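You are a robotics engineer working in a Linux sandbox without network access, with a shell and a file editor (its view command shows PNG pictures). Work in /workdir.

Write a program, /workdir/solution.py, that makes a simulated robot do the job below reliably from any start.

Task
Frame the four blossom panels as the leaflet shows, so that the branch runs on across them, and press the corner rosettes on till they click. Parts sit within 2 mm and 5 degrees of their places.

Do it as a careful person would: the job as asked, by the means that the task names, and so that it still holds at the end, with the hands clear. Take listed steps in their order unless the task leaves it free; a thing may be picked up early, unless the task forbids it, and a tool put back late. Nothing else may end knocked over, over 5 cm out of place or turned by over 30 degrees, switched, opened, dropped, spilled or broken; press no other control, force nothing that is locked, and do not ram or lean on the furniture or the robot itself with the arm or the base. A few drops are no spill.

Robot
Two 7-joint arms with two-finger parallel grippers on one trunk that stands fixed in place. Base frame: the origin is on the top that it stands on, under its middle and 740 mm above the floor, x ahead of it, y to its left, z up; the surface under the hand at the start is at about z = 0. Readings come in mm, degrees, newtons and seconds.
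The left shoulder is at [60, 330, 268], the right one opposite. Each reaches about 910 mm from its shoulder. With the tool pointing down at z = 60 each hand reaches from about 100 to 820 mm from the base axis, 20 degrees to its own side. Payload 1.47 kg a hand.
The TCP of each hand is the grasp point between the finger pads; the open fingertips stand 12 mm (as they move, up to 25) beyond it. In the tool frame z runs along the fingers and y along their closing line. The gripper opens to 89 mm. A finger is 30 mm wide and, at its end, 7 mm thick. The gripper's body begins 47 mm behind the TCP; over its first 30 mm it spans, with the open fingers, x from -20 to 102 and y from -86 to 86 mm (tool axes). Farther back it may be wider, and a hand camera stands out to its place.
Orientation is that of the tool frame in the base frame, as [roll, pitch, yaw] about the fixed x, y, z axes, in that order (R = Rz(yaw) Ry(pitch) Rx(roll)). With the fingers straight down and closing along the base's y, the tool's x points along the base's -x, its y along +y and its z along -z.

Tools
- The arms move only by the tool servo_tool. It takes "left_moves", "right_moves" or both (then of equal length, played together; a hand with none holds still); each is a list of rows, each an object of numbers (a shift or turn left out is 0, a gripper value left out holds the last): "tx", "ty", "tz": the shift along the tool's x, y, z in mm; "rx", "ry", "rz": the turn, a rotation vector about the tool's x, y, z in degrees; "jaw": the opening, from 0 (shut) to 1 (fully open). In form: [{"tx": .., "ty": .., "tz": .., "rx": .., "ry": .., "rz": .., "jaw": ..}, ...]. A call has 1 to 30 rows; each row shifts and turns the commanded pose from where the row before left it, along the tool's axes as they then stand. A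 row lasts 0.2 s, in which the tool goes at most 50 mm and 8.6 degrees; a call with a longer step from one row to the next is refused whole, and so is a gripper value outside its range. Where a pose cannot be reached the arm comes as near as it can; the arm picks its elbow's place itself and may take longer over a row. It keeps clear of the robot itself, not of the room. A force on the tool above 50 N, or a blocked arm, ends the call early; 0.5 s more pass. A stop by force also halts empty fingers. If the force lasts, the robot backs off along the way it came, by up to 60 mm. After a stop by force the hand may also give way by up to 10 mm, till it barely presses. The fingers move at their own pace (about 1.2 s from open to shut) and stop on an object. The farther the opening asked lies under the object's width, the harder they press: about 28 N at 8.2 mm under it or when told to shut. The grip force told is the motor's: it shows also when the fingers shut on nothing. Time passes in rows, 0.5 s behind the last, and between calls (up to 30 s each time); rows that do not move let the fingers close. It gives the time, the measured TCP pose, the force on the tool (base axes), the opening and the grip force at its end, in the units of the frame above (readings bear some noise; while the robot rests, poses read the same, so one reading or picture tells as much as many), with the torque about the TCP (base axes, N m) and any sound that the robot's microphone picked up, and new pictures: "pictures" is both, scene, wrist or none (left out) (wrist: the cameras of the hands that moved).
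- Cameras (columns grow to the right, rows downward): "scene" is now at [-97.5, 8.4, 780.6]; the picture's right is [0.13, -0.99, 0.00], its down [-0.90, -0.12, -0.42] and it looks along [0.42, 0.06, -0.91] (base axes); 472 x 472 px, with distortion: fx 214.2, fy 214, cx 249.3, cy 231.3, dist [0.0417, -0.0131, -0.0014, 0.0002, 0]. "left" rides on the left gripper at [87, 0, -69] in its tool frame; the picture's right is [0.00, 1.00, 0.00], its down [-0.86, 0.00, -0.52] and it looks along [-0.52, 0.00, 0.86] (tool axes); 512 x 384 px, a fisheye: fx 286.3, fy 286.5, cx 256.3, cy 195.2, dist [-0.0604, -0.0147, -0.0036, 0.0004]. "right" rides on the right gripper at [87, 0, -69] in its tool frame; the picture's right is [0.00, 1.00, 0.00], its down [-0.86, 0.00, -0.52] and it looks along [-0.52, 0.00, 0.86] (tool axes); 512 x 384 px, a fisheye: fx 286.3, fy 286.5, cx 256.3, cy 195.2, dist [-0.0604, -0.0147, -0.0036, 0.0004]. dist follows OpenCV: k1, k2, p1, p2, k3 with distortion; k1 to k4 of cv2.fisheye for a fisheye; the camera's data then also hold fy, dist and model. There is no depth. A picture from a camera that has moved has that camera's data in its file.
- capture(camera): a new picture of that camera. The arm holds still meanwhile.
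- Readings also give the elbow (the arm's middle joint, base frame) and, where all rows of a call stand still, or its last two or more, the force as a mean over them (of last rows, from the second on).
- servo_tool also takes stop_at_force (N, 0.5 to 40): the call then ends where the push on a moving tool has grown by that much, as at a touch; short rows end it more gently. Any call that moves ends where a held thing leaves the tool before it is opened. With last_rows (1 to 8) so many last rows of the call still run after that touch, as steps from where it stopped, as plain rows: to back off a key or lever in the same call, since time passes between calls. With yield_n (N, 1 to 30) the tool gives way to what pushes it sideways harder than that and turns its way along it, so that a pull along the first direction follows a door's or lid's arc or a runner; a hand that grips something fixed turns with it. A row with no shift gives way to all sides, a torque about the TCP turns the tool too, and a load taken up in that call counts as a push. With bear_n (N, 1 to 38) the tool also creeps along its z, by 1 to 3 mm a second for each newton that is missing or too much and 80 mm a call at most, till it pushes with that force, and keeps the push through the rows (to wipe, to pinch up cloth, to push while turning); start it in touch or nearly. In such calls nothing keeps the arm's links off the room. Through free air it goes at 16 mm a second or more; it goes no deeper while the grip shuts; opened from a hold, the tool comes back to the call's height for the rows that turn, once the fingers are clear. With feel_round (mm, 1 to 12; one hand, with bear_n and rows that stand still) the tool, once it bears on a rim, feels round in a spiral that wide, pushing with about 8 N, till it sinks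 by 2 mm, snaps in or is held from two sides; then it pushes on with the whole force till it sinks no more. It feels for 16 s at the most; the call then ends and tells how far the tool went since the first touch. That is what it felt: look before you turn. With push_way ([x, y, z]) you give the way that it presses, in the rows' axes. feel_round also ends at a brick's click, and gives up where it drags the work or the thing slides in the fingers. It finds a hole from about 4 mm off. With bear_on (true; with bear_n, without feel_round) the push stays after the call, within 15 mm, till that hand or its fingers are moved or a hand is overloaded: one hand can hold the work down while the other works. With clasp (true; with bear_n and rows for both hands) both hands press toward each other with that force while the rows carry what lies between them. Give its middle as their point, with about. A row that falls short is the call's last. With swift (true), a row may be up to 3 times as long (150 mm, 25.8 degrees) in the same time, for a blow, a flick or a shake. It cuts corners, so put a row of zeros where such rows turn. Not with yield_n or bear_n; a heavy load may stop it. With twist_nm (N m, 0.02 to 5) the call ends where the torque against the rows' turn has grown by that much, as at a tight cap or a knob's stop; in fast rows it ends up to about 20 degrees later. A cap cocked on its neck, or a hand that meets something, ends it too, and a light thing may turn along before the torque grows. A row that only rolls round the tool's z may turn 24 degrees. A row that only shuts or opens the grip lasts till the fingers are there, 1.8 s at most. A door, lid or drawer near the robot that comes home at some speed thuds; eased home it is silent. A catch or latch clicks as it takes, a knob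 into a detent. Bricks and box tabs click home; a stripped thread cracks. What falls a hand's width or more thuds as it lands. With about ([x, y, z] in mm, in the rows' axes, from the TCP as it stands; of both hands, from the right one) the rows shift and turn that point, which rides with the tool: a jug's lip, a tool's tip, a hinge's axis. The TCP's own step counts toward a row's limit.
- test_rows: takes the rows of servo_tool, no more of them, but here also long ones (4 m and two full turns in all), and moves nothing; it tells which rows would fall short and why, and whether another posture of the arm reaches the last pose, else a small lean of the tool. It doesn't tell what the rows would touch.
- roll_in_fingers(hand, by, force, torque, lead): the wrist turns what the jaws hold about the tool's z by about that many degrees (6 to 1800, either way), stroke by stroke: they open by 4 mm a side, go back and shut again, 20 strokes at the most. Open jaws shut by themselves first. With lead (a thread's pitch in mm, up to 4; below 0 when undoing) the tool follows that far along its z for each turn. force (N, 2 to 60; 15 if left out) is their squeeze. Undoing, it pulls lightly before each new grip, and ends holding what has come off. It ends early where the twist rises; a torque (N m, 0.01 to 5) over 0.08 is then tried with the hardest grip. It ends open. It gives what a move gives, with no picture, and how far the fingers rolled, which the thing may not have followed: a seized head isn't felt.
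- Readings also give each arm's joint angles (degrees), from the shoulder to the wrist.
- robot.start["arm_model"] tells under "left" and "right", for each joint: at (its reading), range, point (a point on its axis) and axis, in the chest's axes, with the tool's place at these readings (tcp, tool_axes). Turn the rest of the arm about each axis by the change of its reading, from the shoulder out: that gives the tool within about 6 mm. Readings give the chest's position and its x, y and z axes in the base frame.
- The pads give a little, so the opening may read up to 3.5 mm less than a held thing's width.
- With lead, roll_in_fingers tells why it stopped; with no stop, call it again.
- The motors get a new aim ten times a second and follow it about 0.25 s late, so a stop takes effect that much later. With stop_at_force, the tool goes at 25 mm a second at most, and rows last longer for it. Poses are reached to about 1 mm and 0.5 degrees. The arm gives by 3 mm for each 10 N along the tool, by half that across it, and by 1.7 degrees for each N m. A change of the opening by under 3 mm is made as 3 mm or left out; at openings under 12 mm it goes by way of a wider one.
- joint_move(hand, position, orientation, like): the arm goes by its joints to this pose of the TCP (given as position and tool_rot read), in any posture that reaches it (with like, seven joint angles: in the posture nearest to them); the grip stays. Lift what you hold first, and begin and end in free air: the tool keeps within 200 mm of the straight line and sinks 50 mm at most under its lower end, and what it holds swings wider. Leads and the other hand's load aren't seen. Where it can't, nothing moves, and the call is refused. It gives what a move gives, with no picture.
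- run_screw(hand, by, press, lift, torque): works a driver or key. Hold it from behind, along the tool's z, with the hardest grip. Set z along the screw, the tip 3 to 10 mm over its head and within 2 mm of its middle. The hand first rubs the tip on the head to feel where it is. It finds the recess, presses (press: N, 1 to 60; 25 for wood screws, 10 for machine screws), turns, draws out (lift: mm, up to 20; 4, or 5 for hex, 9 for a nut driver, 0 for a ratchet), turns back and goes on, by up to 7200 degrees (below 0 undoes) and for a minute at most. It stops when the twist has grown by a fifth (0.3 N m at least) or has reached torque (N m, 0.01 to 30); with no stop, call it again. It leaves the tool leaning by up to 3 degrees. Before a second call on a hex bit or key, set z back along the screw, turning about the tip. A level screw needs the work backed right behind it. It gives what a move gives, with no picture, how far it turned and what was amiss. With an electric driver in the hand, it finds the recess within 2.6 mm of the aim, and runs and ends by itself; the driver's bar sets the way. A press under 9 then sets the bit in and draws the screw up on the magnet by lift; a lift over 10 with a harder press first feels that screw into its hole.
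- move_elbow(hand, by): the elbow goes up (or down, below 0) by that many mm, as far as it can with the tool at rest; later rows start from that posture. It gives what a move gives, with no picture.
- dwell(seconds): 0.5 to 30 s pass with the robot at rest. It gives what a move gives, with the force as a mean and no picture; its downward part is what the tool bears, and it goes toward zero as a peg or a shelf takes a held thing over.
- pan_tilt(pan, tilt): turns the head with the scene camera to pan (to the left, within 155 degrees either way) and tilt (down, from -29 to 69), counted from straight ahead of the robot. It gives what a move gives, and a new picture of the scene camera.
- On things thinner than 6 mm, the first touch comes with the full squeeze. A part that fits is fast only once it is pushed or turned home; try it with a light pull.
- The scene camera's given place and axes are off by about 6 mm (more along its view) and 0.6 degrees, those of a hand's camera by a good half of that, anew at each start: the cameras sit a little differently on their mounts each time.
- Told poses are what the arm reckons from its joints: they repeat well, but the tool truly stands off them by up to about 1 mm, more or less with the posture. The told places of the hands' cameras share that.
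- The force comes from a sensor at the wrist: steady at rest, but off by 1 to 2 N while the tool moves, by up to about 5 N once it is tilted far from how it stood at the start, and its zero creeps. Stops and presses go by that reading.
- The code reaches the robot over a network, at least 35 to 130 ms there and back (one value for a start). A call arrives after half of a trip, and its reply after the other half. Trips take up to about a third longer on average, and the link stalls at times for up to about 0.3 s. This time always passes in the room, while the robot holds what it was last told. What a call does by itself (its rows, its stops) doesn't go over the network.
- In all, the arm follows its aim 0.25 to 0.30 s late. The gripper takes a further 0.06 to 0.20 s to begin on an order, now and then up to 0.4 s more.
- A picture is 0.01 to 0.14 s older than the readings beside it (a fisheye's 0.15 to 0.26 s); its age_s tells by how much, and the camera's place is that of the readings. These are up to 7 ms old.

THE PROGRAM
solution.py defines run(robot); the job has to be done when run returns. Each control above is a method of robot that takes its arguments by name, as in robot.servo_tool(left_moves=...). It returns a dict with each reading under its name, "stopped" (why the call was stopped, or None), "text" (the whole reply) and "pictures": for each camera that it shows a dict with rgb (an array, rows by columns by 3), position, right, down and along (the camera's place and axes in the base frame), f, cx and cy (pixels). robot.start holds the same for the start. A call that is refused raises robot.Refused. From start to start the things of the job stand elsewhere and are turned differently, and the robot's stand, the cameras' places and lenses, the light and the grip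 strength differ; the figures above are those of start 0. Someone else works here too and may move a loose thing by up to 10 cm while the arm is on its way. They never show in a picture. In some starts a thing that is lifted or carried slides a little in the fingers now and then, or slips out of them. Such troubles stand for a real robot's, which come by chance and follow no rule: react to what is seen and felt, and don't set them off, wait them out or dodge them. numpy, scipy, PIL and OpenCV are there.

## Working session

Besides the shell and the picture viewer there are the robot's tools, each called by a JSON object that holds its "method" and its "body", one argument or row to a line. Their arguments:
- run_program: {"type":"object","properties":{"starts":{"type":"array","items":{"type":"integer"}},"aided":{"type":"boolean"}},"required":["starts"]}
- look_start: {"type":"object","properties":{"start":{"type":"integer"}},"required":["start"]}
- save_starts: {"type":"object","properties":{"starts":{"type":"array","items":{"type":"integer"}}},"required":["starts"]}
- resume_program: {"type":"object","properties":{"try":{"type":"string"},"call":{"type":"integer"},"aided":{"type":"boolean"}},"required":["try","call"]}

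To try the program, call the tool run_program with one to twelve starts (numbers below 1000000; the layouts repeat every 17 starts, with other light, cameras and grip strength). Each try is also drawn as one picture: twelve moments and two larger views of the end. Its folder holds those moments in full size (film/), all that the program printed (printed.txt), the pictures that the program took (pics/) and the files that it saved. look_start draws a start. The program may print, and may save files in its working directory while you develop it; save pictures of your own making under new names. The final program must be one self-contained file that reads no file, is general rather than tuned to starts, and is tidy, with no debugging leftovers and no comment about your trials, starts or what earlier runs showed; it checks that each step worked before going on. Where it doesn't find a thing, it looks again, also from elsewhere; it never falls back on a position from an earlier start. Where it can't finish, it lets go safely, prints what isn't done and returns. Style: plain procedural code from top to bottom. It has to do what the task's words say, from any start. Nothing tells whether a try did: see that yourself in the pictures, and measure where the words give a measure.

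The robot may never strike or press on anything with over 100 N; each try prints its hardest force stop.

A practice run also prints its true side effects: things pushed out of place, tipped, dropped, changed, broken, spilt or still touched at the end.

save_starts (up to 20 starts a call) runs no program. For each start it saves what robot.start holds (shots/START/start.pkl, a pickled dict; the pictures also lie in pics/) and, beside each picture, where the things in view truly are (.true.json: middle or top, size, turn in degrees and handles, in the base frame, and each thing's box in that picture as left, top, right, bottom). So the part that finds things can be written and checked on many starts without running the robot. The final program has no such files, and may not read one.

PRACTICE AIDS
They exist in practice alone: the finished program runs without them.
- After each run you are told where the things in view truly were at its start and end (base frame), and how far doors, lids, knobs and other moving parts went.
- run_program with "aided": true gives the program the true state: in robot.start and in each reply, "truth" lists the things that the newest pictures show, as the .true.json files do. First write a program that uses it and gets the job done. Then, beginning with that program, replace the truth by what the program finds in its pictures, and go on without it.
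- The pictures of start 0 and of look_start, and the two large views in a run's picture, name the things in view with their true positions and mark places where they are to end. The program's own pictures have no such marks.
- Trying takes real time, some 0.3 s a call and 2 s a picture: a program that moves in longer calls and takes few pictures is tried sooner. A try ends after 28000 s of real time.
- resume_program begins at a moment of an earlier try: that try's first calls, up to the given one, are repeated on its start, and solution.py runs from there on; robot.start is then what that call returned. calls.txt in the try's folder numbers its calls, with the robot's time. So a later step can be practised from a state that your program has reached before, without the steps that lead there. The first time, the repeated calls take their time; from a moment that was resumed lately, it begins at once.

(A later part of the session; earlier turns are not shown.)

```bash
cd /workdir && ls runs/036_start184 runs/036_start184/pics && cat runs/036_start184/log.txt | head -40 && cat runs/036_start184/printed.txt | head -40 && wc -l src/*.py
```

```text
runs/036_start184:
calls.txt
film
film.png
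log.txt
pics
printed.txt
solution.py
views.pkl

runs/036_start184/pics:
000_left.json
000_left.png
000_right.json
000_right.png
000_scene.json
000_scene.png
007_left.json
007_left.png
013_left.json
013_left.png
    0 v-1   no travel right [270.0, -70.0, 330.0, 0.0, 0.0, -0.0]
    0 v-1   no travel right [260.0, -40.0, 330.0, 0.0, 0.0, -0.0]
    0 v-1   no travel right [260.0, -15.0, 330.0, 0.0, 0.0, -0.0]
    0 v-1   no travel right [260.0, 0.0, 330.0, 0.0, 0.0, -0.0]
    0 v-1   no travel right [260.0, 20.0, 330.0, 0.0, 0.0, -0.0]
    1 v-1   elbow left 46 -30 -25 128 -12 80 -154 -> 46 -30 -25 128 -12 80 -154 [-0.1, -0.1, 0.0, 0.0, 0.0, -0.0] 
    1 v-1   no travel left [400.0, -70.0, 330.0, -90.0, -28.0, -0.0]
    1 v-1   elbow left 46 -30 -25 128 -12 80 -154 -> 46 -30 -25 128 -12 80 -154 [-0.1, -0.1, 0.0, 0.0, 0.0, -0.0] 
    1 v-1   elbow left 46 -30 -25 128 -12 80 -154 -> 46 -30 -25 128 -12 80 -154 [-0.1, -0.1, 0.0, 0.0, 0.0, -0.0] 
    1 v-1   no travel left [270.0, -70.0, 330.0, -90.0, -28.0, -0.0]
    1 v-1   elbow left 46 -30 -25 128 -12 80 -154 -> 46 -30 -25 128 -12 80 -154 [-0.1, -0.1, 0.0, 0.0, 0.0, -0.0] 
    1 v-1   elbow left 46 -30 -25 128 -12 80 -154 -> 46 -30 -25 128 -12 80 -154 [-0.1, -0.1, 0.0, 0.0, 0.0, -0.0] 
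    1 v-1   no travel left [400.0, -35.0, 330.0, -90.0, -28.0, -0.0]
    1 v-1   elbow left 46 -30 -25 128 -12 80 -154 -> 46 -30 -25 128 -12 80 -154 [-0.1, -0.1, 0.0, 0.0, 0.0, -0.0] 
    1 v-1   elbow left 46 -30 -25 128 -12 80 -154 -> 46 -30 -25 128 -12 80 -154 [-0.1, -0.1, 0.0, 0.0, 0.0, -0.0] 
    1 v-1   no travel left [270.0, -35.0, 330.0, -90.0, -28.0, -0.0]
    1 v-1   elbow left 46 -30 -25 128 -12 80 -154 -> 46 -30 -25 128 -12 80 -154 [-0.1, -0.1, 0.0, 0.0, 0.0, -0.0] 
    1 v-1   elbow left 46 -30 -25 128 -12 80 -154 -> 46 -30 -25 128 -12 80 -154 [-0.1, -0.1, 0.0, 0.0, 0.0, -0.0] 
    1 v-1   no travel left [400.0, 0.0, 330.0, -90.0, -28.0, -0.0]
    1 v-1   elbow left 46 -30 -25 128 -12 80 -154 -> 46 -30 -25 128 -12 80 -154 [-0.1, -0.1, 0.0, 0.0, 0.0, -0.0] 
    1 v-1   elbow left 46 -30 -25 128 -12 80 -154 -> 46 -30 -25 128 -12 80 -154 [-0.1, -0.1, 0.0, 0.0, 0.0, -0.0] 
    1 v-1   no travel left [270.0, 0.0, 330.0, -90.0, -28.0, -0.0]
    1 v-1   elbow left 46 -30 -25 128 -12 80 -154 -> 46 -30 -25 128 -12 80 -154 [-0.1, -0.1, 0.0, 0.0, 0.0, -0.0] 
    1 v-1   elbow left 46 -30 -25 128 -12 80 -154 -> 46 -30 -25 128 -12 80 -154 [-0.1, -0.1, 0.0, 0.0, 0.0, -0.0] 
    1 v-1   no travel left [400.0, 35.0, 330.0, -90.0, -28.0, -0.0]
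    1 v-1   elbow left 46 -30 -25 128 -12 80 -154 -> 46 -30 -25 128 -12 80 -154 [-0.1, -0.1, 0.0, 0.0, 0.0, -0.0] 
    1 v-1   elbow left 46 -30 -25 128 -12 80 -154 -> 46 -30 -25 128 -12 80 -154 [-0.1, -0.1, 0.0, 0.0, 0.0, -0.0] 
    1 v-1   no travel left [270.0, 35.0, 330.0, -90.0, -28.0, -0.0]
    1 v-1   elbow left 46 -30 -25 128 -12 80 -154 -> 46 -30 -25 128 -12 80 -154 [-0.1, -0.1, 0.0, 0.0, 0.0, -0.0] 
    1 v-1   elbow left 46 -30 -25 128 -12 80 -154 -> 46 -30 -25 128 -12 80 -154 [-0.1, -0.1, 0.0, 0.0, 0.0, -0.0] 
    1 v-1   no travel left [400.0, 70.0, 330.0, -90.0, -28.0, -0.0]
    1 v-1   elbow left 46 -30 -25 128 -12 80 -154 -> 46 -30 -25 128 -12 80 -154 [-0.1, -0.1, 0.0, 0.0, 0.0, -0.0] 
    1 v-1   elbow left 46 -30 -25 128 -12 80 -154 -> 46 -30 -25 128 -12 80 -154 [-0.1, -0.1, 0.0, 0.0, 0.0, -0.0] 
   10 v-1   elbow left -28 -57 -42 136 -7 85 -76 -> -89 -36 -3 135 24 92 -113 [-0.3, -0.1, 0.1, 0.0, -0.1, -0.1] 
   10 v0   no travel left [270.0, 70.0, 330.0, 0.0, 0.0, -0.0]
   10 v0   no travel left [260.0, 40.0, 330.0, 0.0, 0.0, -0.0]
   10 v0   no travel left [260.0, 15.0, 330.0, 0.0, 0.0, -0.0]
   10 v0   no travel left [260.0, 0.0, 330.0, 0.0, 0.0, -0.0]
   10 v0   no travel left [260.0, -20.0, 330.0, 0.0, 0.0, -0.0]
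   11 v0   no travel right [400.0, 70.0, 330.0, 90.0, -28.0, -0.0]
numpy/_core/fromnumeric.py:3860: RuntimeWarning: Mean of empty slice.
  return _methods._mean(a, axis=axis, dtype=dtype,
numpy/_core/_methods.py:136: RuntimeWarning: invalid value encountered in divide
  ret = um.true_divide(
Trouble: the board is not to be seen
Trouble: the board is not to be seen
n.py", line 1732, in take_stock
    find_board(views)
    ~~~~~~~~~~^^^^^^^
  File "solution.py", line 542, in find_board
    boards = find_oblongs(cells, 1 - green, "board", range(0, 180, 2), 1, 0.4)
  File "solution.py", line 476, in find_oblongs
    score, angle = oblong_scores(image, kind, angles)
                   ~~~~~~~~~~~~~^^^^^^^^^^^^^^^^^^^^^
  File "solution.py", line 462, in oblong_scores
    score = cv2.filter2D(image, -1, np.float32(kernel), borderType=cv2.BORDER_REPLICATE)
cv2.error: OpenCV(4.12.0) :-1: error: (-5:Bad argument) in function 'filter2D'
> Overload resolution failed:
>  - src is not a numpy array, neither a scalar
>  - Expected Ptr<cv::UMat> for argument 'src'


   22 v1 END cpu 0 {'panel': 0, 'long': 0, 'short': 0, 'rosette': 0}
  149 src/a_base.py
   80 src/b_cam.py
  358 src/c_fit.py
  146 src/c_stray.py
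  351 src/d_arm.py
  256 src/e_plan.py
  428 src/f_job.py
   35 src/t_survey.py
   62 src/z_dev.py
 1865 total
```

```bash
cd /workdir && cat src/a_base.py src/b_cam.py
```

```text
"""Frames the four blossom panels: panels, long mouldings, short mouldings, rosettes.

Lengths are in mm and angles in degrees. A pose is a 4 x 4 matrix. A part's own frame has its
origin in the middle of its underside and x along its length.
"""
from contextlib import suppress
from itertools import islice, product
from types import SimpleNamespace

import cv2
import numpy as np
from numpy.linalg import inv, norm
from scipy.ndimage import gaussian_filter1d, map_coordinates
from scipy.spatial.transform import Rotation

HANDS = ("left", "right")
OTHER = {"left": "right", "right": "left"}
OUTWARD = {"left": 1, "right": -1}

# What the program knows at present: the last readings, the arms and the things on the table.
now = SimpleNamespace()


class Trouble(Exception):
    """A step did not work out."""


# ---------------------------------------------------------------- poses and solids

def pose(x=0.0, y=0.0, z=0.0, yaw=0.0, pitch=0.0, roll=0.0):
    matrix = np.eye(4)
    matrix[:3, :3] = Rotation.from_euler("xyz", [roll, pitch, yaw], degrees=True).as_matrix()
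    matrix[:3, 3] = x, y, z
    return matrix


def from_step(step):
    """The pose for a shift and a rotation vector."""
    matrix = np.eye(4)
    matrix[:3, :3] = cv2.Rodrigues(np.radians(step[3:6]))[0]
    matrix[:3, 3] = step[:3]
    return matrix


def step_between(start, end):
    """Shift and rotation vector from one pose to another, in the axes of the first."""
    change = inv(start) @ end
    return np.r_[change[:3, 3], Rotation.from_matrix(change[:3, :3]).as_rotvec(degrees=True)]


def carried(frame, points):
    return np.asarray(points, float) @ frame[:3, :3].T + frame[:3, 3]


def raised(frame, by):
    return pose(z=by) @ frame


def yaw_of(frame):
    return np.degrees(np.arctan2(frame[1, 0], frame[0, 0]))


def wrapped(angle):
    return (angle + 180) % 360 - 180


def unit(vectors):
    return vectors / (norm(vectors, axis=-1, keepdims=True) + 1e-12)


def prism(outline, low, high):
    """An upright convex prism, as ten planes (outward normal and offset), some of them repeated."""
    outline = np.asarray(outline, float)
    along = unit(np.roll(outline, -1, 0) - outline)
    normals = np.c_[along[:, 1], -along[:, 0]]
    sides = np.c_[normals, np.zeros(len(outline)), -(normals * outline).sum(1)]
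    return np.resize(np.vstack([sides, [0, 0, 1, -high], [0, 0, -1, low]]), (10, 4))


def oblong(x0, x1, y0, y1):
    (x0, x1), (y0, y1) = sorted((x0, x1)), sorted((y0, y1))
    return [(x0, y0), (x1, y0), (x1, y1), (x0, y1)]


def octagon(radius, x=0.0, y=0.0):
    """An octagon with flats toward x and y; the radius is that of its corners."""
    angles = np.radians(np.arange(22.5, 360, 45))
    return np.c_[x + radius * np.cos(angles), y + radius * np.sin(angles)]


def solids_at(frame, prisms):
    return np.array([prism(*shape) for shape in prisms]).reshape(-1, 10, 4) @ inv(frame)


def distance_to(solids, points):
    """Roughly how far each point is from the nearest solid; never more than it truly is."""
    return (np.tensordot(points, solids[..., :3], (-1, -1)) + solids[..., 3]).max(-1).min(-1, initial=np.inf)


def ray_lengths(solids, eye, rays):
    """How far each ray goes till it meets each solid (infinite where it misses)."""
    rate = np.tensordot(rays, solids[..., :3], (-1, -1)) + 1e-12
    reach = -(solids[..., :3] @ eye + solids[..., 3]) / rate
    enter = np.where(rate < 0, reach, 0).max(-1)
    leave = np.where(rate > 0, reach, np.inf).min(-1)
    return np.where(enter < leave, enter, np.inf)


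# ---------------------------------------------------------------- the kit

POCKET = (46.6, 140.6)
POCKET_X = (-93, -31, 31, 93)
POCKET_FLOOR, BOARD_TOP, FRAME_TOP, PEG_TOP, ROSETTE_TOP = 9, 12, 32, 40, 47
PEG_X, PEG_Y = 134, 88
CORNERS = list(product((-PEG_X, PEG_X), (-PEG_Y, PEG_Y)))

# The leaflet's picture: the panels from left to right, with the middles of their blossoms.
BLOSSOMS = {
    "white": [(54, -12), (15.5, 3)],
    "pink": [(33, -8), (0.5, 10), (-58, -8)],
    "red": [(62, 8), (44, -10), (-19, 7), (-44, -10)],
    "blue": [(39, 9), (-7, -8), (-27, 11), (-48, -8), (-67, 8)],
}

# Each kind of thing as prisms (outline, low, high), and its length and width.
PRISMS = {
    "panel": [(oblong(-70, 70, -23, 23), 0, 15.7)],
    "long": [(oblong(-121.5, 121.5, -12, 12), 0, 17.7)]
            + [(oblong(s * 121, s * 146, -12, 12), 0, 10) for s in (-1, 1)],
    "short": [(oblong(-76, 76, -12, 12), 0, 17.7)]
             + [(oblong(s * 75.5, s * 100, -12, 12), 10, 20) for s in (-1, 1)],
    "rosette": [(octagon(13.4), 0, 8), (octagon(11.3), 7.5, 11)],
    "board": [(oblong(-146, 146, -100, 100), 0, POCKET_FLOOR)]
             + [(oblong(-146, 146, s * 71.5, s * 100), 8, BOARD_TOP) for s in (-1, 1)]
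             + [(oblong(s * 117.5, s * 146, -99, 99), 8, BOARD_TOP) for s in (-1, 1)]
             + [(oblong(x - 6.5, x + 6.5, -99, 99), 8, BOARD_TOP) for x in (-62, 0, 62)],
}
# What is not gold on a part: the blossoms and a rosette's jewel.
TRIM = {name: [(octagon(11.8, *middle), 15, 18.5) for middle in middles] for name, middles in BLOSSOMS.items()}
TRIM["rosette"] = [(octagon(5), 10, 14.5)]
FLUTES = {"long": [(oblong(-115, 115, -8, 8), 15, 21)], "short": [(oblong(-70, 70, -8, 8), 15, 21)]}
PEGS = [(octagon(4.5, x, y), BOARD_TOP, PEG_TOP) for x, y in CORNERS]
SIZE = {"panel": (140, 46), "long": (292, 24), "short": (200, 24), "rosette": (24, 24),
        "board": (292, 200), "leaflet": (420, 193)}
THICKNESS = {"panel": 15.7, "long": 20, "short": 20, "rosette": 11}
LEAFLET_HEIGHT = 265

# The parts in the leaflet's order, and how many there are of each.
COUNT = {"panel": 4, "long": 2, "short": 2, "rosette": 4}


# ---------------------------------------------------------------- cameras

CAMERA_MOUNT = pose(87, 0, -69, yaw=90, roll=-31.17)
# From this much green on, a pixel is too bright to show its colour.
GLARE = 240


def project(lens, camera, points):
    """The pixels at which a camera sees these points, and whether they are well inside its picture."""
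    local = (points - camera[:3, 3]) @ camera[:3, :3]
    sideways = norm(local[..., :2], axis=-1) + 1e-9
    angle = np.arctan2(sideways, local[..., 2])
    if lens["model"] == "fisheye":
        radius = angle * np.polyval([*lens["dist"][3::-1], 1], angle ** 2)
    else:
        slope = np.tan(np.minimum(angle, 1.0))
        radius = slope * np.polyval([lens["dist"][4], lens["dist"][1], lens["dist"][0], 1], slope ** 2)
    pixels = local[..., :2] * (radius / sideways)[..., None] * [lens["f"], lens["fy"]] + [lens["cx"], lens["cy"]]
    size = np.array(lens["rgb"].shape[1::-1])
    return pixels, (angle < 0.98) & (pixels > 4).all(-1) & (pixels < size - 5).all(-1)


def sample(image, pixels):
    """An image's channels at these pixels."""
    at = [pixels[..., 1], pixels[..., 0]]
    channels = np.moveaxis(image, 2, 0)
    return np.stack([map_coordinates(channel, at, float, order=1, mode="nearest") for channel in channels], -1)


def tint_of(rgb):
    """Red and blue against green, as logarithms: a shadow leaves them much as they are."""
    logs = np.log(rgb + 6)
    return logs[..., [0, 2]] - logs[..., [1]]


def smoothed(lens):
    return cv2.GaussianBlur(lens["rgb"].astype(np.float32), (0, 0), 0.7)


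def table_tint(tint):
    greenish = (tint < -0.04).all(-1)
    return np.median(tint[greenish], axis=0)


def colours(tint, table):
    """Which pixels are gold and which are the table's green."""
    red, blue = np.moveaxis(tint - table, -1, 0)
    return (red > 0.2) & (blue < -0.22), (abs(red) < 0.14) & (abs(blue) < 0.2)


def look(hand):
    """A picture from a hand's camera, taken at rest, with the pose of the tool."""
    servo(hand, [{}], pictures="wrist")
    lens = now.read["pictures"][hand]
    tint = tint_of(smoothed(lens))
    if now.arms[hand].table_tint is None:
        now.arms[hand].table_tint = table_tint(tint)
    return SimpleNamespace(hand=hand, lens=lens, tool=tool_pose(hand), gap=finger_gap(hand), tint=tint)


def camera_of(view):
    return view.tool @ now.arms[view.hand].mount


def find_table(lens):
    """The table's top in a picture of the scene camera: its pose (y toward the wall) and size."""
    camera = np.eye(4)
    camera[:3] = np.transpose([lens[key] for key in ("right", "down", "along", "position")])
    x, y = np.meshgrid(np.arange(-700, 1300, 5.0), np.arange(-1300, 1300, 5.0))
    pixels, seen = project(lens, camera, np.dstack([x, y, 0 * x]))
    tint = tint_of(smoothed(lens))
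    green = colours(tint, table_tint(tint))[1] & (tint[..., 0] < -0.02)
    top = cv2.remap(green.astype(np.uint8), pixels.astype(np.float32), None, cv2.INTER_NEAREST) & seen
    count, labels, stats, _ = cv2.connectedComponentsWithStats(cv2.morphologyEx(top, cv2.MORPH_OPEN, np.ones((5, 5))))
    top = np.isin(labels, [i for i in range(1, count) if stats[i, cv2.CC_STAT_AREA] > 400])
    centre, size, yaw = cv2.minAreaRect(np.c_[x[top], y[top]].astype(np.float32))
    yaw = (yaw + 90 * (size[0] < size[1])) % 180 - 180
    return pose(*centre, yaw=yaw), (max(size), min(size))
```

View /workdir/runs/036_start184/pics/000_scene.png

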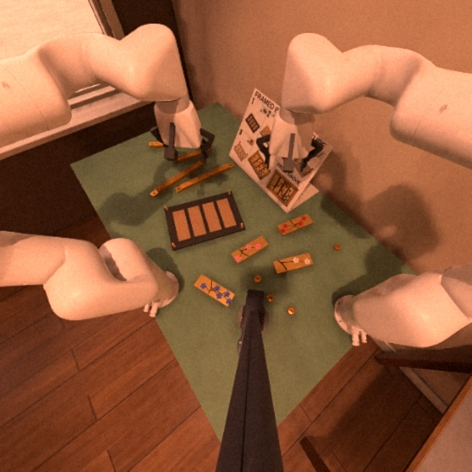

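```bash
cd /workdir && cat src/d_arm.py
```

```text
# ---------------------------------------------------------------- the arms and the room round them

FINGERS_DOWN = pose(roll=180)
SURVEY_HEIGHT = 330
POST = [(octagon(46), 0, 55), (oblong(-30, 70, -29, 29), 55, 108)]
# A load is filled out with balls of this radius, and catches on an arm's foot within this much of its axis.
LOAD_RADIUS, FOOT_RADIUS = 15, 72


def finger_length(gap):
    """How far the fingertips stand beyond the TCP at this opening."""
    return np.interp(gap, [0, 24, 36, 46.5, 67, 89], [24.4, 25.2, 24.6, 23.3, 19.5, 12.3])


def hand_balls(gap):
    """Balls (x, y, z, radius) in the tool frame that fill out the hand."""
    balls = [(0, 0, -132, 54), (0, 0, -180, 48), (0, 0, -235, 50), (90, 0, -72, 27), (58, 0, -98, 28)]
    for side in (-1, 1):
        balls += [(x, side * (gap / 2 + 4), finger_length(gap) - 7, 7) for x in (-9, 9)]
        balls += [(0, side * (gap / 2 + 6), -15, 17), (0, side * (35 + 0.35 * gap), -60, 20), (0, side * 18, -64, 22)]
        balls += [(x, side * 26, -94, 26) for x in (-15, 15)]
    return np.array(balls, float)


def load_balls(kind, grip):
    """Balls in the tool frame that fill out a part held with this grip."""
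    length, width = SIZE[kind]
    along = np.linspace(10 - length / 2, length / 2 - 10, length // 20 + 1)
    centres = carried(grip, [(x, y, 10) for x in along for y in {12 - width / 2, width / 2 - 12}])
    return np.c_[centres, np.full(len(centres), LOAD_RADIUS)]


def set_up_arm(hand):
    model = now.robot.start["arm_model"][hand]
    chest = np.array(now.read["chest position"], float)
    points, axes = np.array(model["point"]) + chest, unit(np.array(model["axis"], float))
    twists = np.zeros((7, 4, 4))
    twists[:, :3, :3] = np.cross(np.eye(3), axes[:, None])
    twists[:, :3, 3] = np.cross(points, axes)
    home = np.eye(4)
    home[:3, :3] = Rotation.from_matrix(np.array(model["tool_axes"]).T).as_matrix()
    home[:3, 3] = model["tcp"] + chest
    return SimpleNamespace(
        points=points, axes=axes, twists=twists, home=home, zero=np.array(model["at"]),
        limits=np.array(model["range"]), foot=points[0, :2], aim=tool_pose(hand),
        mount=CAMERA_MOUNT, table_tint=None, parked=False, load=None, grip=None, tried=[])


def arm_at(hand, joints):
    """The tool's pose and the joints' points and axes at these joint angles."""
    arm = now.arms[hand]
    turn = np.radians(joints - arm.zero)[:, None, None]
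    frames = np.eye(4) + np.sin(turn) * arm.twists + (1 - np.cos(turn)) * (arm.twists @ arm.twists)
    for i in range(1, 7):
        frames[i] = frames[i - 1] @ frames[i]
    points = np.einsum("nij,nj->ni", frames[:, :3, :3], arm.points) + frames[:, :3, 3]
    return frames[6] @ arm.home, points, np.einsum("nij,nj->ni", frames[:, :3, :3], arm.axes)


def joints_along(hand, joints, path, spare=0, free=np.ones(7)):
    """The angles with which the free joints would follow a path, or None where they could not."""
    limits, track = now.arms[hand].limits, []
    for goal in path:
        for _ in range(8):
            tool, points, axes = arm_at(hand, joints)
            turn = cv2.Rodrigues(goal[:3, :3] @ tool[:3, :3].T)[0].ravel()
            error = np.r_[(goal[:3, 3] - tool[:3, 3]) / 300, turn]
            if norm(error) < 0.004:
                break
            rates = np.c_[np.cross(axes, tool[:3, 3] - points) / 300, axes] * free[:, None]
            joints = joints + np.degrees(rates @ np.linalg.solve(rates.T @ rates + 1e-3 * np.eye(6), error))
        else:
            return None
        stretched = joints[3] < 25 + spare or abs(joints[5]) < 12 + spare
        if stretched or min((joints - limits[:, 0]).min(), (limits[:, 1] - joints).min()) < 3 + spare:
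            return None
        track.append(joints)
    return track


def link_balls(hand, joints):
    """Balls in the base frame that fill out the arm from above the shoulder to the wrist."""
    shoulder, elbow, wrist, flange = arm_at(hand, joints)[1][[1, 3, 5, 6]]
    centres = [shoulder + (elbow - shoulder) * s for s in (0.7, 1)]
    centres += [elbow + (wrist - elbow) * s for s in (0.2, 0.4, 0.6, 0.8, 1)] + [flange]
    return np.c_[centres, [60, 80, 80, 70, 60, 60, 60, 50]]


def balls_at(frame, balls):
    return np.c_[carried(frame, balls[:, :3]), balls[:, 3]]


def room_solids():
    """The walls round the table, taken a little nearer than they seem, and the robot's own stand."""
    x, y = np.array(now.table_size) / 2
    walls = [oblong(-3000, 3000, y - 12, 3000)] + [oblong(s * (x + 250), s * 3000, -3000, 3000) for s in (-1, 1)]
    solids = [solids_at(now.table, [(wall, -1000, 2000) for wall in walls]), solids_at(np.eye(4), POST),
              solids_at(pose(4, pitch=-7.5), [(octagon(28), 100, 900)])]
    solids += [solids_at(pose(*arm.foot), [(octagon(68), 0, 13), (octagon(51), 0, 320)]) for arm in now.arms.values()]
    return np.vstack(solids)


def leaflet_solid(frame):
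    length, depth = SIZE["leaflet"]
    gable = [(-depth / 2, 0), (depth / 2, 0), (4, LEAFLET_HEIGHT), (-4, LEAFLET_HEIGHT)]
    return solids_at(frame @ pose(yaw=90, roll=90), [(gable, -length / 2, length / 2)])


def clearance(hand, path, balls, track=None, other_arm=True):
    """The least gap on a path to what stands fixed; given the joints' track, also that of the arm's links."""
    links = np.reshape([link_balls(hand, joints) for joints in track or []], (-1, 4))
    own = np.vstack([balls_at(tool, balls) for tool in path] + [links])
    load, other = own[own[:, 3] == LOAD_RADIUS], OTHER[hand]
    theirs = np.array([[*now.arms[other].foot, 268, 128]])
    if track and other_arm:
        theirs = np.vstack([theirs, link_balls(other, joint_angles(other)), balls_at(tool_pose(other), hand_balls(89))])
    gaps = [(norm(own[:, None, :3] - theirs[:, :3], axis=2) - theirs[:, 3]).min(1) - own[:, 3],
            distance_to(now.tall, own[:, :3]) - own[:, 3], links[:, 2] - links[:, 3] - FRAME_TOP]
    gaps += [norm(load[:, :2] - arm.foot, axis=1) - FOOT_RADIUS - LOAD_RADIUS for arm in now.arms.values()]
    return np.concatenate(gaps).min() + now.daring


def to_polar(hand, tool):
    """A tool pose as seen from the arm's foot: radius, bearing, height, wrist turn, pitch, roll."""
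    x, y = tool[:2, 3] - now.arms[hand].foot
    bearing = np.degrees(np.arctan2(y, x))
    roll, pitch, yaw = Rotation.from_matrix((tool @ FINGERS_DOWN)[:3, :3]).as_euler("xyz", degrees=True)
    return np.array([np.hypot(x, y), bearing, tool[2, 3], wrapped(yaw - bearing), pitch, roll])


def from_polar(hand, polar):
    radius, bearing, height, turn, pitch, roll = polar
    x, y = now.arms[hand].foot + radius * np.array([np.cos(np.radians(bearing)), np.sin(np.radians(bearing))])
    return pose(x, y, height, bearing + turn, pitch, roll) @ FINGERS_DOWN


def line(start, end, stride=35):
    """The poses on the straight way to `end`, one for each row."""
    step = step_between(start, end)
    count = int(max(norm(step[:3]) / stride, norm(step[3:]) / 7)) + 1
    return [start @ from_step(step * i / count) for i in range(1, count + 1)]


def arc(hand, start, end):
    """The poses on the way round the arm's foot between two polar poses, one for each row."""
    radius, bearing, height, turn, pitch, roll = end - start
    length = norm([radius, np.radians(bearing) * max(start[0], end[0]), height])
    count = int(max(length / 40, (np.hypot(bearing + turn, pitch) + abs(roll)) / 8)) + 1
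    return [from_polar(hand, start + (end - start) * i / count) for i in range(1, count + 1)]


def upright(hand, tool):
    """The joint angles for a tool pose with the elbow straight up; None where there are none."""
    _, bearing, _, turn, _, _ = to_polar(hand, tool)
    joints = np.array([-OUTWARD[hand] * bearing, 0, 0, 130, 0, 50, OUTWARD[hand] * np.clip(turn, -160, 160)])
    track = joints_along(hand, joints, line(arm_at(hand, joints)[0], tool, 60), free=np.arange(7) != 2)
    return track and track[-1]


def lifted(polar, height):
    """A polar pose raised toward this height, as far as the arm's length allows."""
    ceiling = np.sqrt(max(675 ** 2 - polar[0] ** 2, 0))
    return np.r_[polar[:2], max(polar[2], min(height, ceiling)), polar[3:]]


def ways(hand, joints, start, end, loaded):
    """Ways from one pose to another, each a list of legs: up, across, down.

    The plainest come first, but a load is rather carried round a thing than over it."""
    first, last = to_polar(hand, start), to_polar(hand, end)
    wrist = OUTWARD[hand] * joints[6]
    first[3] = wrist + wrapped(first[3] - wrist)
    middle = (first[1] + last[1]) / 2
    turning_places = [None] + [(radius, bearing) for radius in (420, 320, 510, 245)
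                               for bearing in (middle, first[1], last[1])]
    top = max(first[2], last[2])
    choices = product(turning_places, dict.fromkeys((top, 0, max(top, 200), max(top, 380))))
    for place, height in sorted(choices, key=lambda choice: loaded * max(choice[1], top)):
        up, down = lifted(first, height), lifted(last, height)
        stops = [up, down]
        if place is not None:
            stops[1:1] = [np.r_[place, max(height, stop[2]), stop[3:]] for stop in (up, down)]
        across = [tool for a, b in zip(stops, stops[1:]) for tool in arc(hand, a, b)]
        rise = [arc(hand, first, up)] if up[2] > first[2] + 1 else []
        fall = [arc(hand, down, last)] if down[2] > last[2] + 1 else []
        yield rise + [across] + fall


def free_ways(hand, joints, start, end, balls, spare=0):
    """The ways that are free and in reach by the model, each with the joint angles at its end.

    With `spare`, they keep that many more mm from obstacles and degrees from the joints' limits."""
    if clearance(hand, [end], balls) < 1 + spare:
        return
    margin = min(16, clearance(hand, [start, end], balls) - 6) + spare
    link_margin = min(margin, min(2, clearance(hand, [start], balls, [joints]) - 6) + spare)
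    tries = 0
    for legs in ways(hand, joints, start, end, LOAD_RADIUS in balls[:, 3]):
        path = sum(legs, [])
        if clearance(hand, path, balls) < margin:
            continue
        track = joints_along(hand, joints, path, spare)
        if track is not None and clearance(hand, path, balls, track) >= link_margin:
            yield legs, track[-1]
        tries += 1
        if tries == (10 if spare else 30):
            return


# ---------------------------------------------------------------- moving

def tool_pose(hand):
    roll, pitch, yaw = now.read[hand + "_tool_rot"]
    return pose(*now.read[hand + "_position"], yaw, pitch, roll)


def joint_angles(hand):
    return np.array(now.read[hand + "_joint angles"], float)


def finger_gap(hand):
    return now.read[hand + "_finger_gap"]


def rows_for(start, path):
    names = ("tx", "ty", "tz", "rx", "ry", "rz")
    return [dict(zip(names, step_between(a, b).tolist())) for a, b in zip([start] + path, path)]


def servo(hand, rows, **options):
    now.read = now.robot.servo_tool(**{hand + "_moves": rows}, **options)


def in_reach(hand, legs):
    """Asks the robot whether it could follow these legs."""
    stride = -(-sum(map(len, legs)) // (30 - len(legs)))
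    path = [tool for leg in legs for tool in leg[::-stride][::-1]]
    rows = rows_for(now.arms[hand].aim, path)
    return "fall short" not in now.robot.test_rows(**{hand + "_moves": rows})["text"]


def follow(hand, path):
    """Moves the tool through free air along these poses. Where it falls short, its aim is what it reached."""
    arm = now.arms[hand]
    arm.parked = False
    for i in range(0, len(path), 30):
        piece = path[i:i + 30]
        servo(hand, rows_for(arm.aim, piece))
        miss = step_between(piece[-1], tool_pose(hand))
        short = norm(miss[:3]) > 5 or norm(miss[3:]) > 2
        arm.aim = tool_pose(hand) if short or now.read["stopped"] else piece[-1]
        if now.read["stopped"]:
            raise Trouble(now.read["stopped"])


def move(hand, goal, stride=35):
    follow(hand, line(now.arms[hand].aim, goal, stride))


def feel(hand, path, force):
    """Moves the tool gently along these poses till it meets this force. Tells whether it did."""
    arm = now.arms[hand]
    servo(hand, rows_for(arm.aim, path), stop_at_force=force)
    stopped = now.read["stopped"]
    arm.aim = tool_pose(hand) if stopped else path[-1]
    if stopped and "as was asked" not in stopped:
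        raise Trouble(stopped)
    return bool(stopped)


def lower(hand, by, force):
    """Lowers the tool till it has gone this far or meets this force. Tells whether it met it."""
    arm = now.arms[hand]
    start = arm.aim
    met = feel(hand, line(start, raised(start, -by), max(1.5, by / 29)), force)
    arm.aim = raised(start, arm.aim[2, 3] - start[2, 3])
    return met


def rise_to(hand, height):
    arm = now.arms[hand]
    if height > arm.aim[2, 3]:
        move(hand, raised(arm.aim, height - arm.aim[2, 3]), 15 if arm.load else 35)


def own_balls(hand):
    arm = now.arms[hand]
    balls = hand_balls(finger_gap(hand))
    return balls if arm.load is None else np.vstack([balls, load_balls(arm.load.kind, arm.grip)])


def travel(hand, goal):
    """Takes the tool to a pose round whatever is in the way. Tells whether it got there."""
    arm = now.arms[hand]
    for legs, _ in islice(free_ways(hand, joint_angles(hand), arm.aim, goal, own_balls(hand)), 8):
        if in_reach(hand, legs):
            for leg in legs:
                follow(hand, leg)
            arm.aim = arm.aim @ from_step(0.3 * step_between(arm.aim, tool_pose(hand)))
            return norm(step_between(goal, arm.aim)[:3]) < 10
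    return False


def set_gap(hand, gap):
    servo(hand, [{"jaw": float(np.clip(gap / 89, 0, 1))}])


def straighten(hand):
    """Undoes the twist that builds up in the arm, so that the elbow is up and no joint runs out."""
    joints = joint_angles(hand)
    flipped = abs(joints[4]) > 100
    if abs(joints[2]) < 20 and not flipped:
        return
    for lift in (0, 40, 90, 160):
        aim = raised(now.arms[hand].aim, lift)
        rise = joints_along(hand, joints, line(now.arms[hand].aim, aim)) if lift else [joints]
        goal = upright(hand, aim)
        if rise is None or goal is None or max(goal[3], abs(goal[6])) > 162:
            return
        if not flipped and (abs(goal[6] - rise[-1][6]) > 120 or lift > 90):
            return
        track = list(np.linspace(rise[-1], goal, 12))
        path = [arm_at(hand, between)[0] for between in track]
        if clearance(hand, path, own_balls(hand), track) > 8 and min(tool[2, 3] for tool in path) > 95:
            rise_to(hand, aim[2, 3])
            turn = Rotation.from_matrix(aim[:3, :3]).as_euler("xyz", degrees=True)
            with suppress(now.robot.Refused):
                now.read = now.robot.joint_move(
                    hand=hand, position=aim[:3, 3].tolist(), orientation=turn.tolist(), like=goal.tolist())
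            return


def roam(hand, goal):
    """Travels with an empty hand, and untwists the arm at both ends of the way."""
    straighten(hand)
    arrived = travel(hand, goal)
    straighten(hand)
    return arrived


def park(hand):
    """Folds an arm up on its own side, out of the other's way."""
    if now.arms[hand].parked:
        return
    daring, now.daring = now.daring, 0
    for bearing, radius in ((70, 270), (40, 260), (15, 260), (0, 260), (-20, 260)):
        if roam(hand, from_polar(hand, [radius, OUTWARD[hand] * bearing, SURVEY_HEIGHT, 0, 0, 0])):
            break
    now.arms[hand].parked, now.daring = True, daring
```

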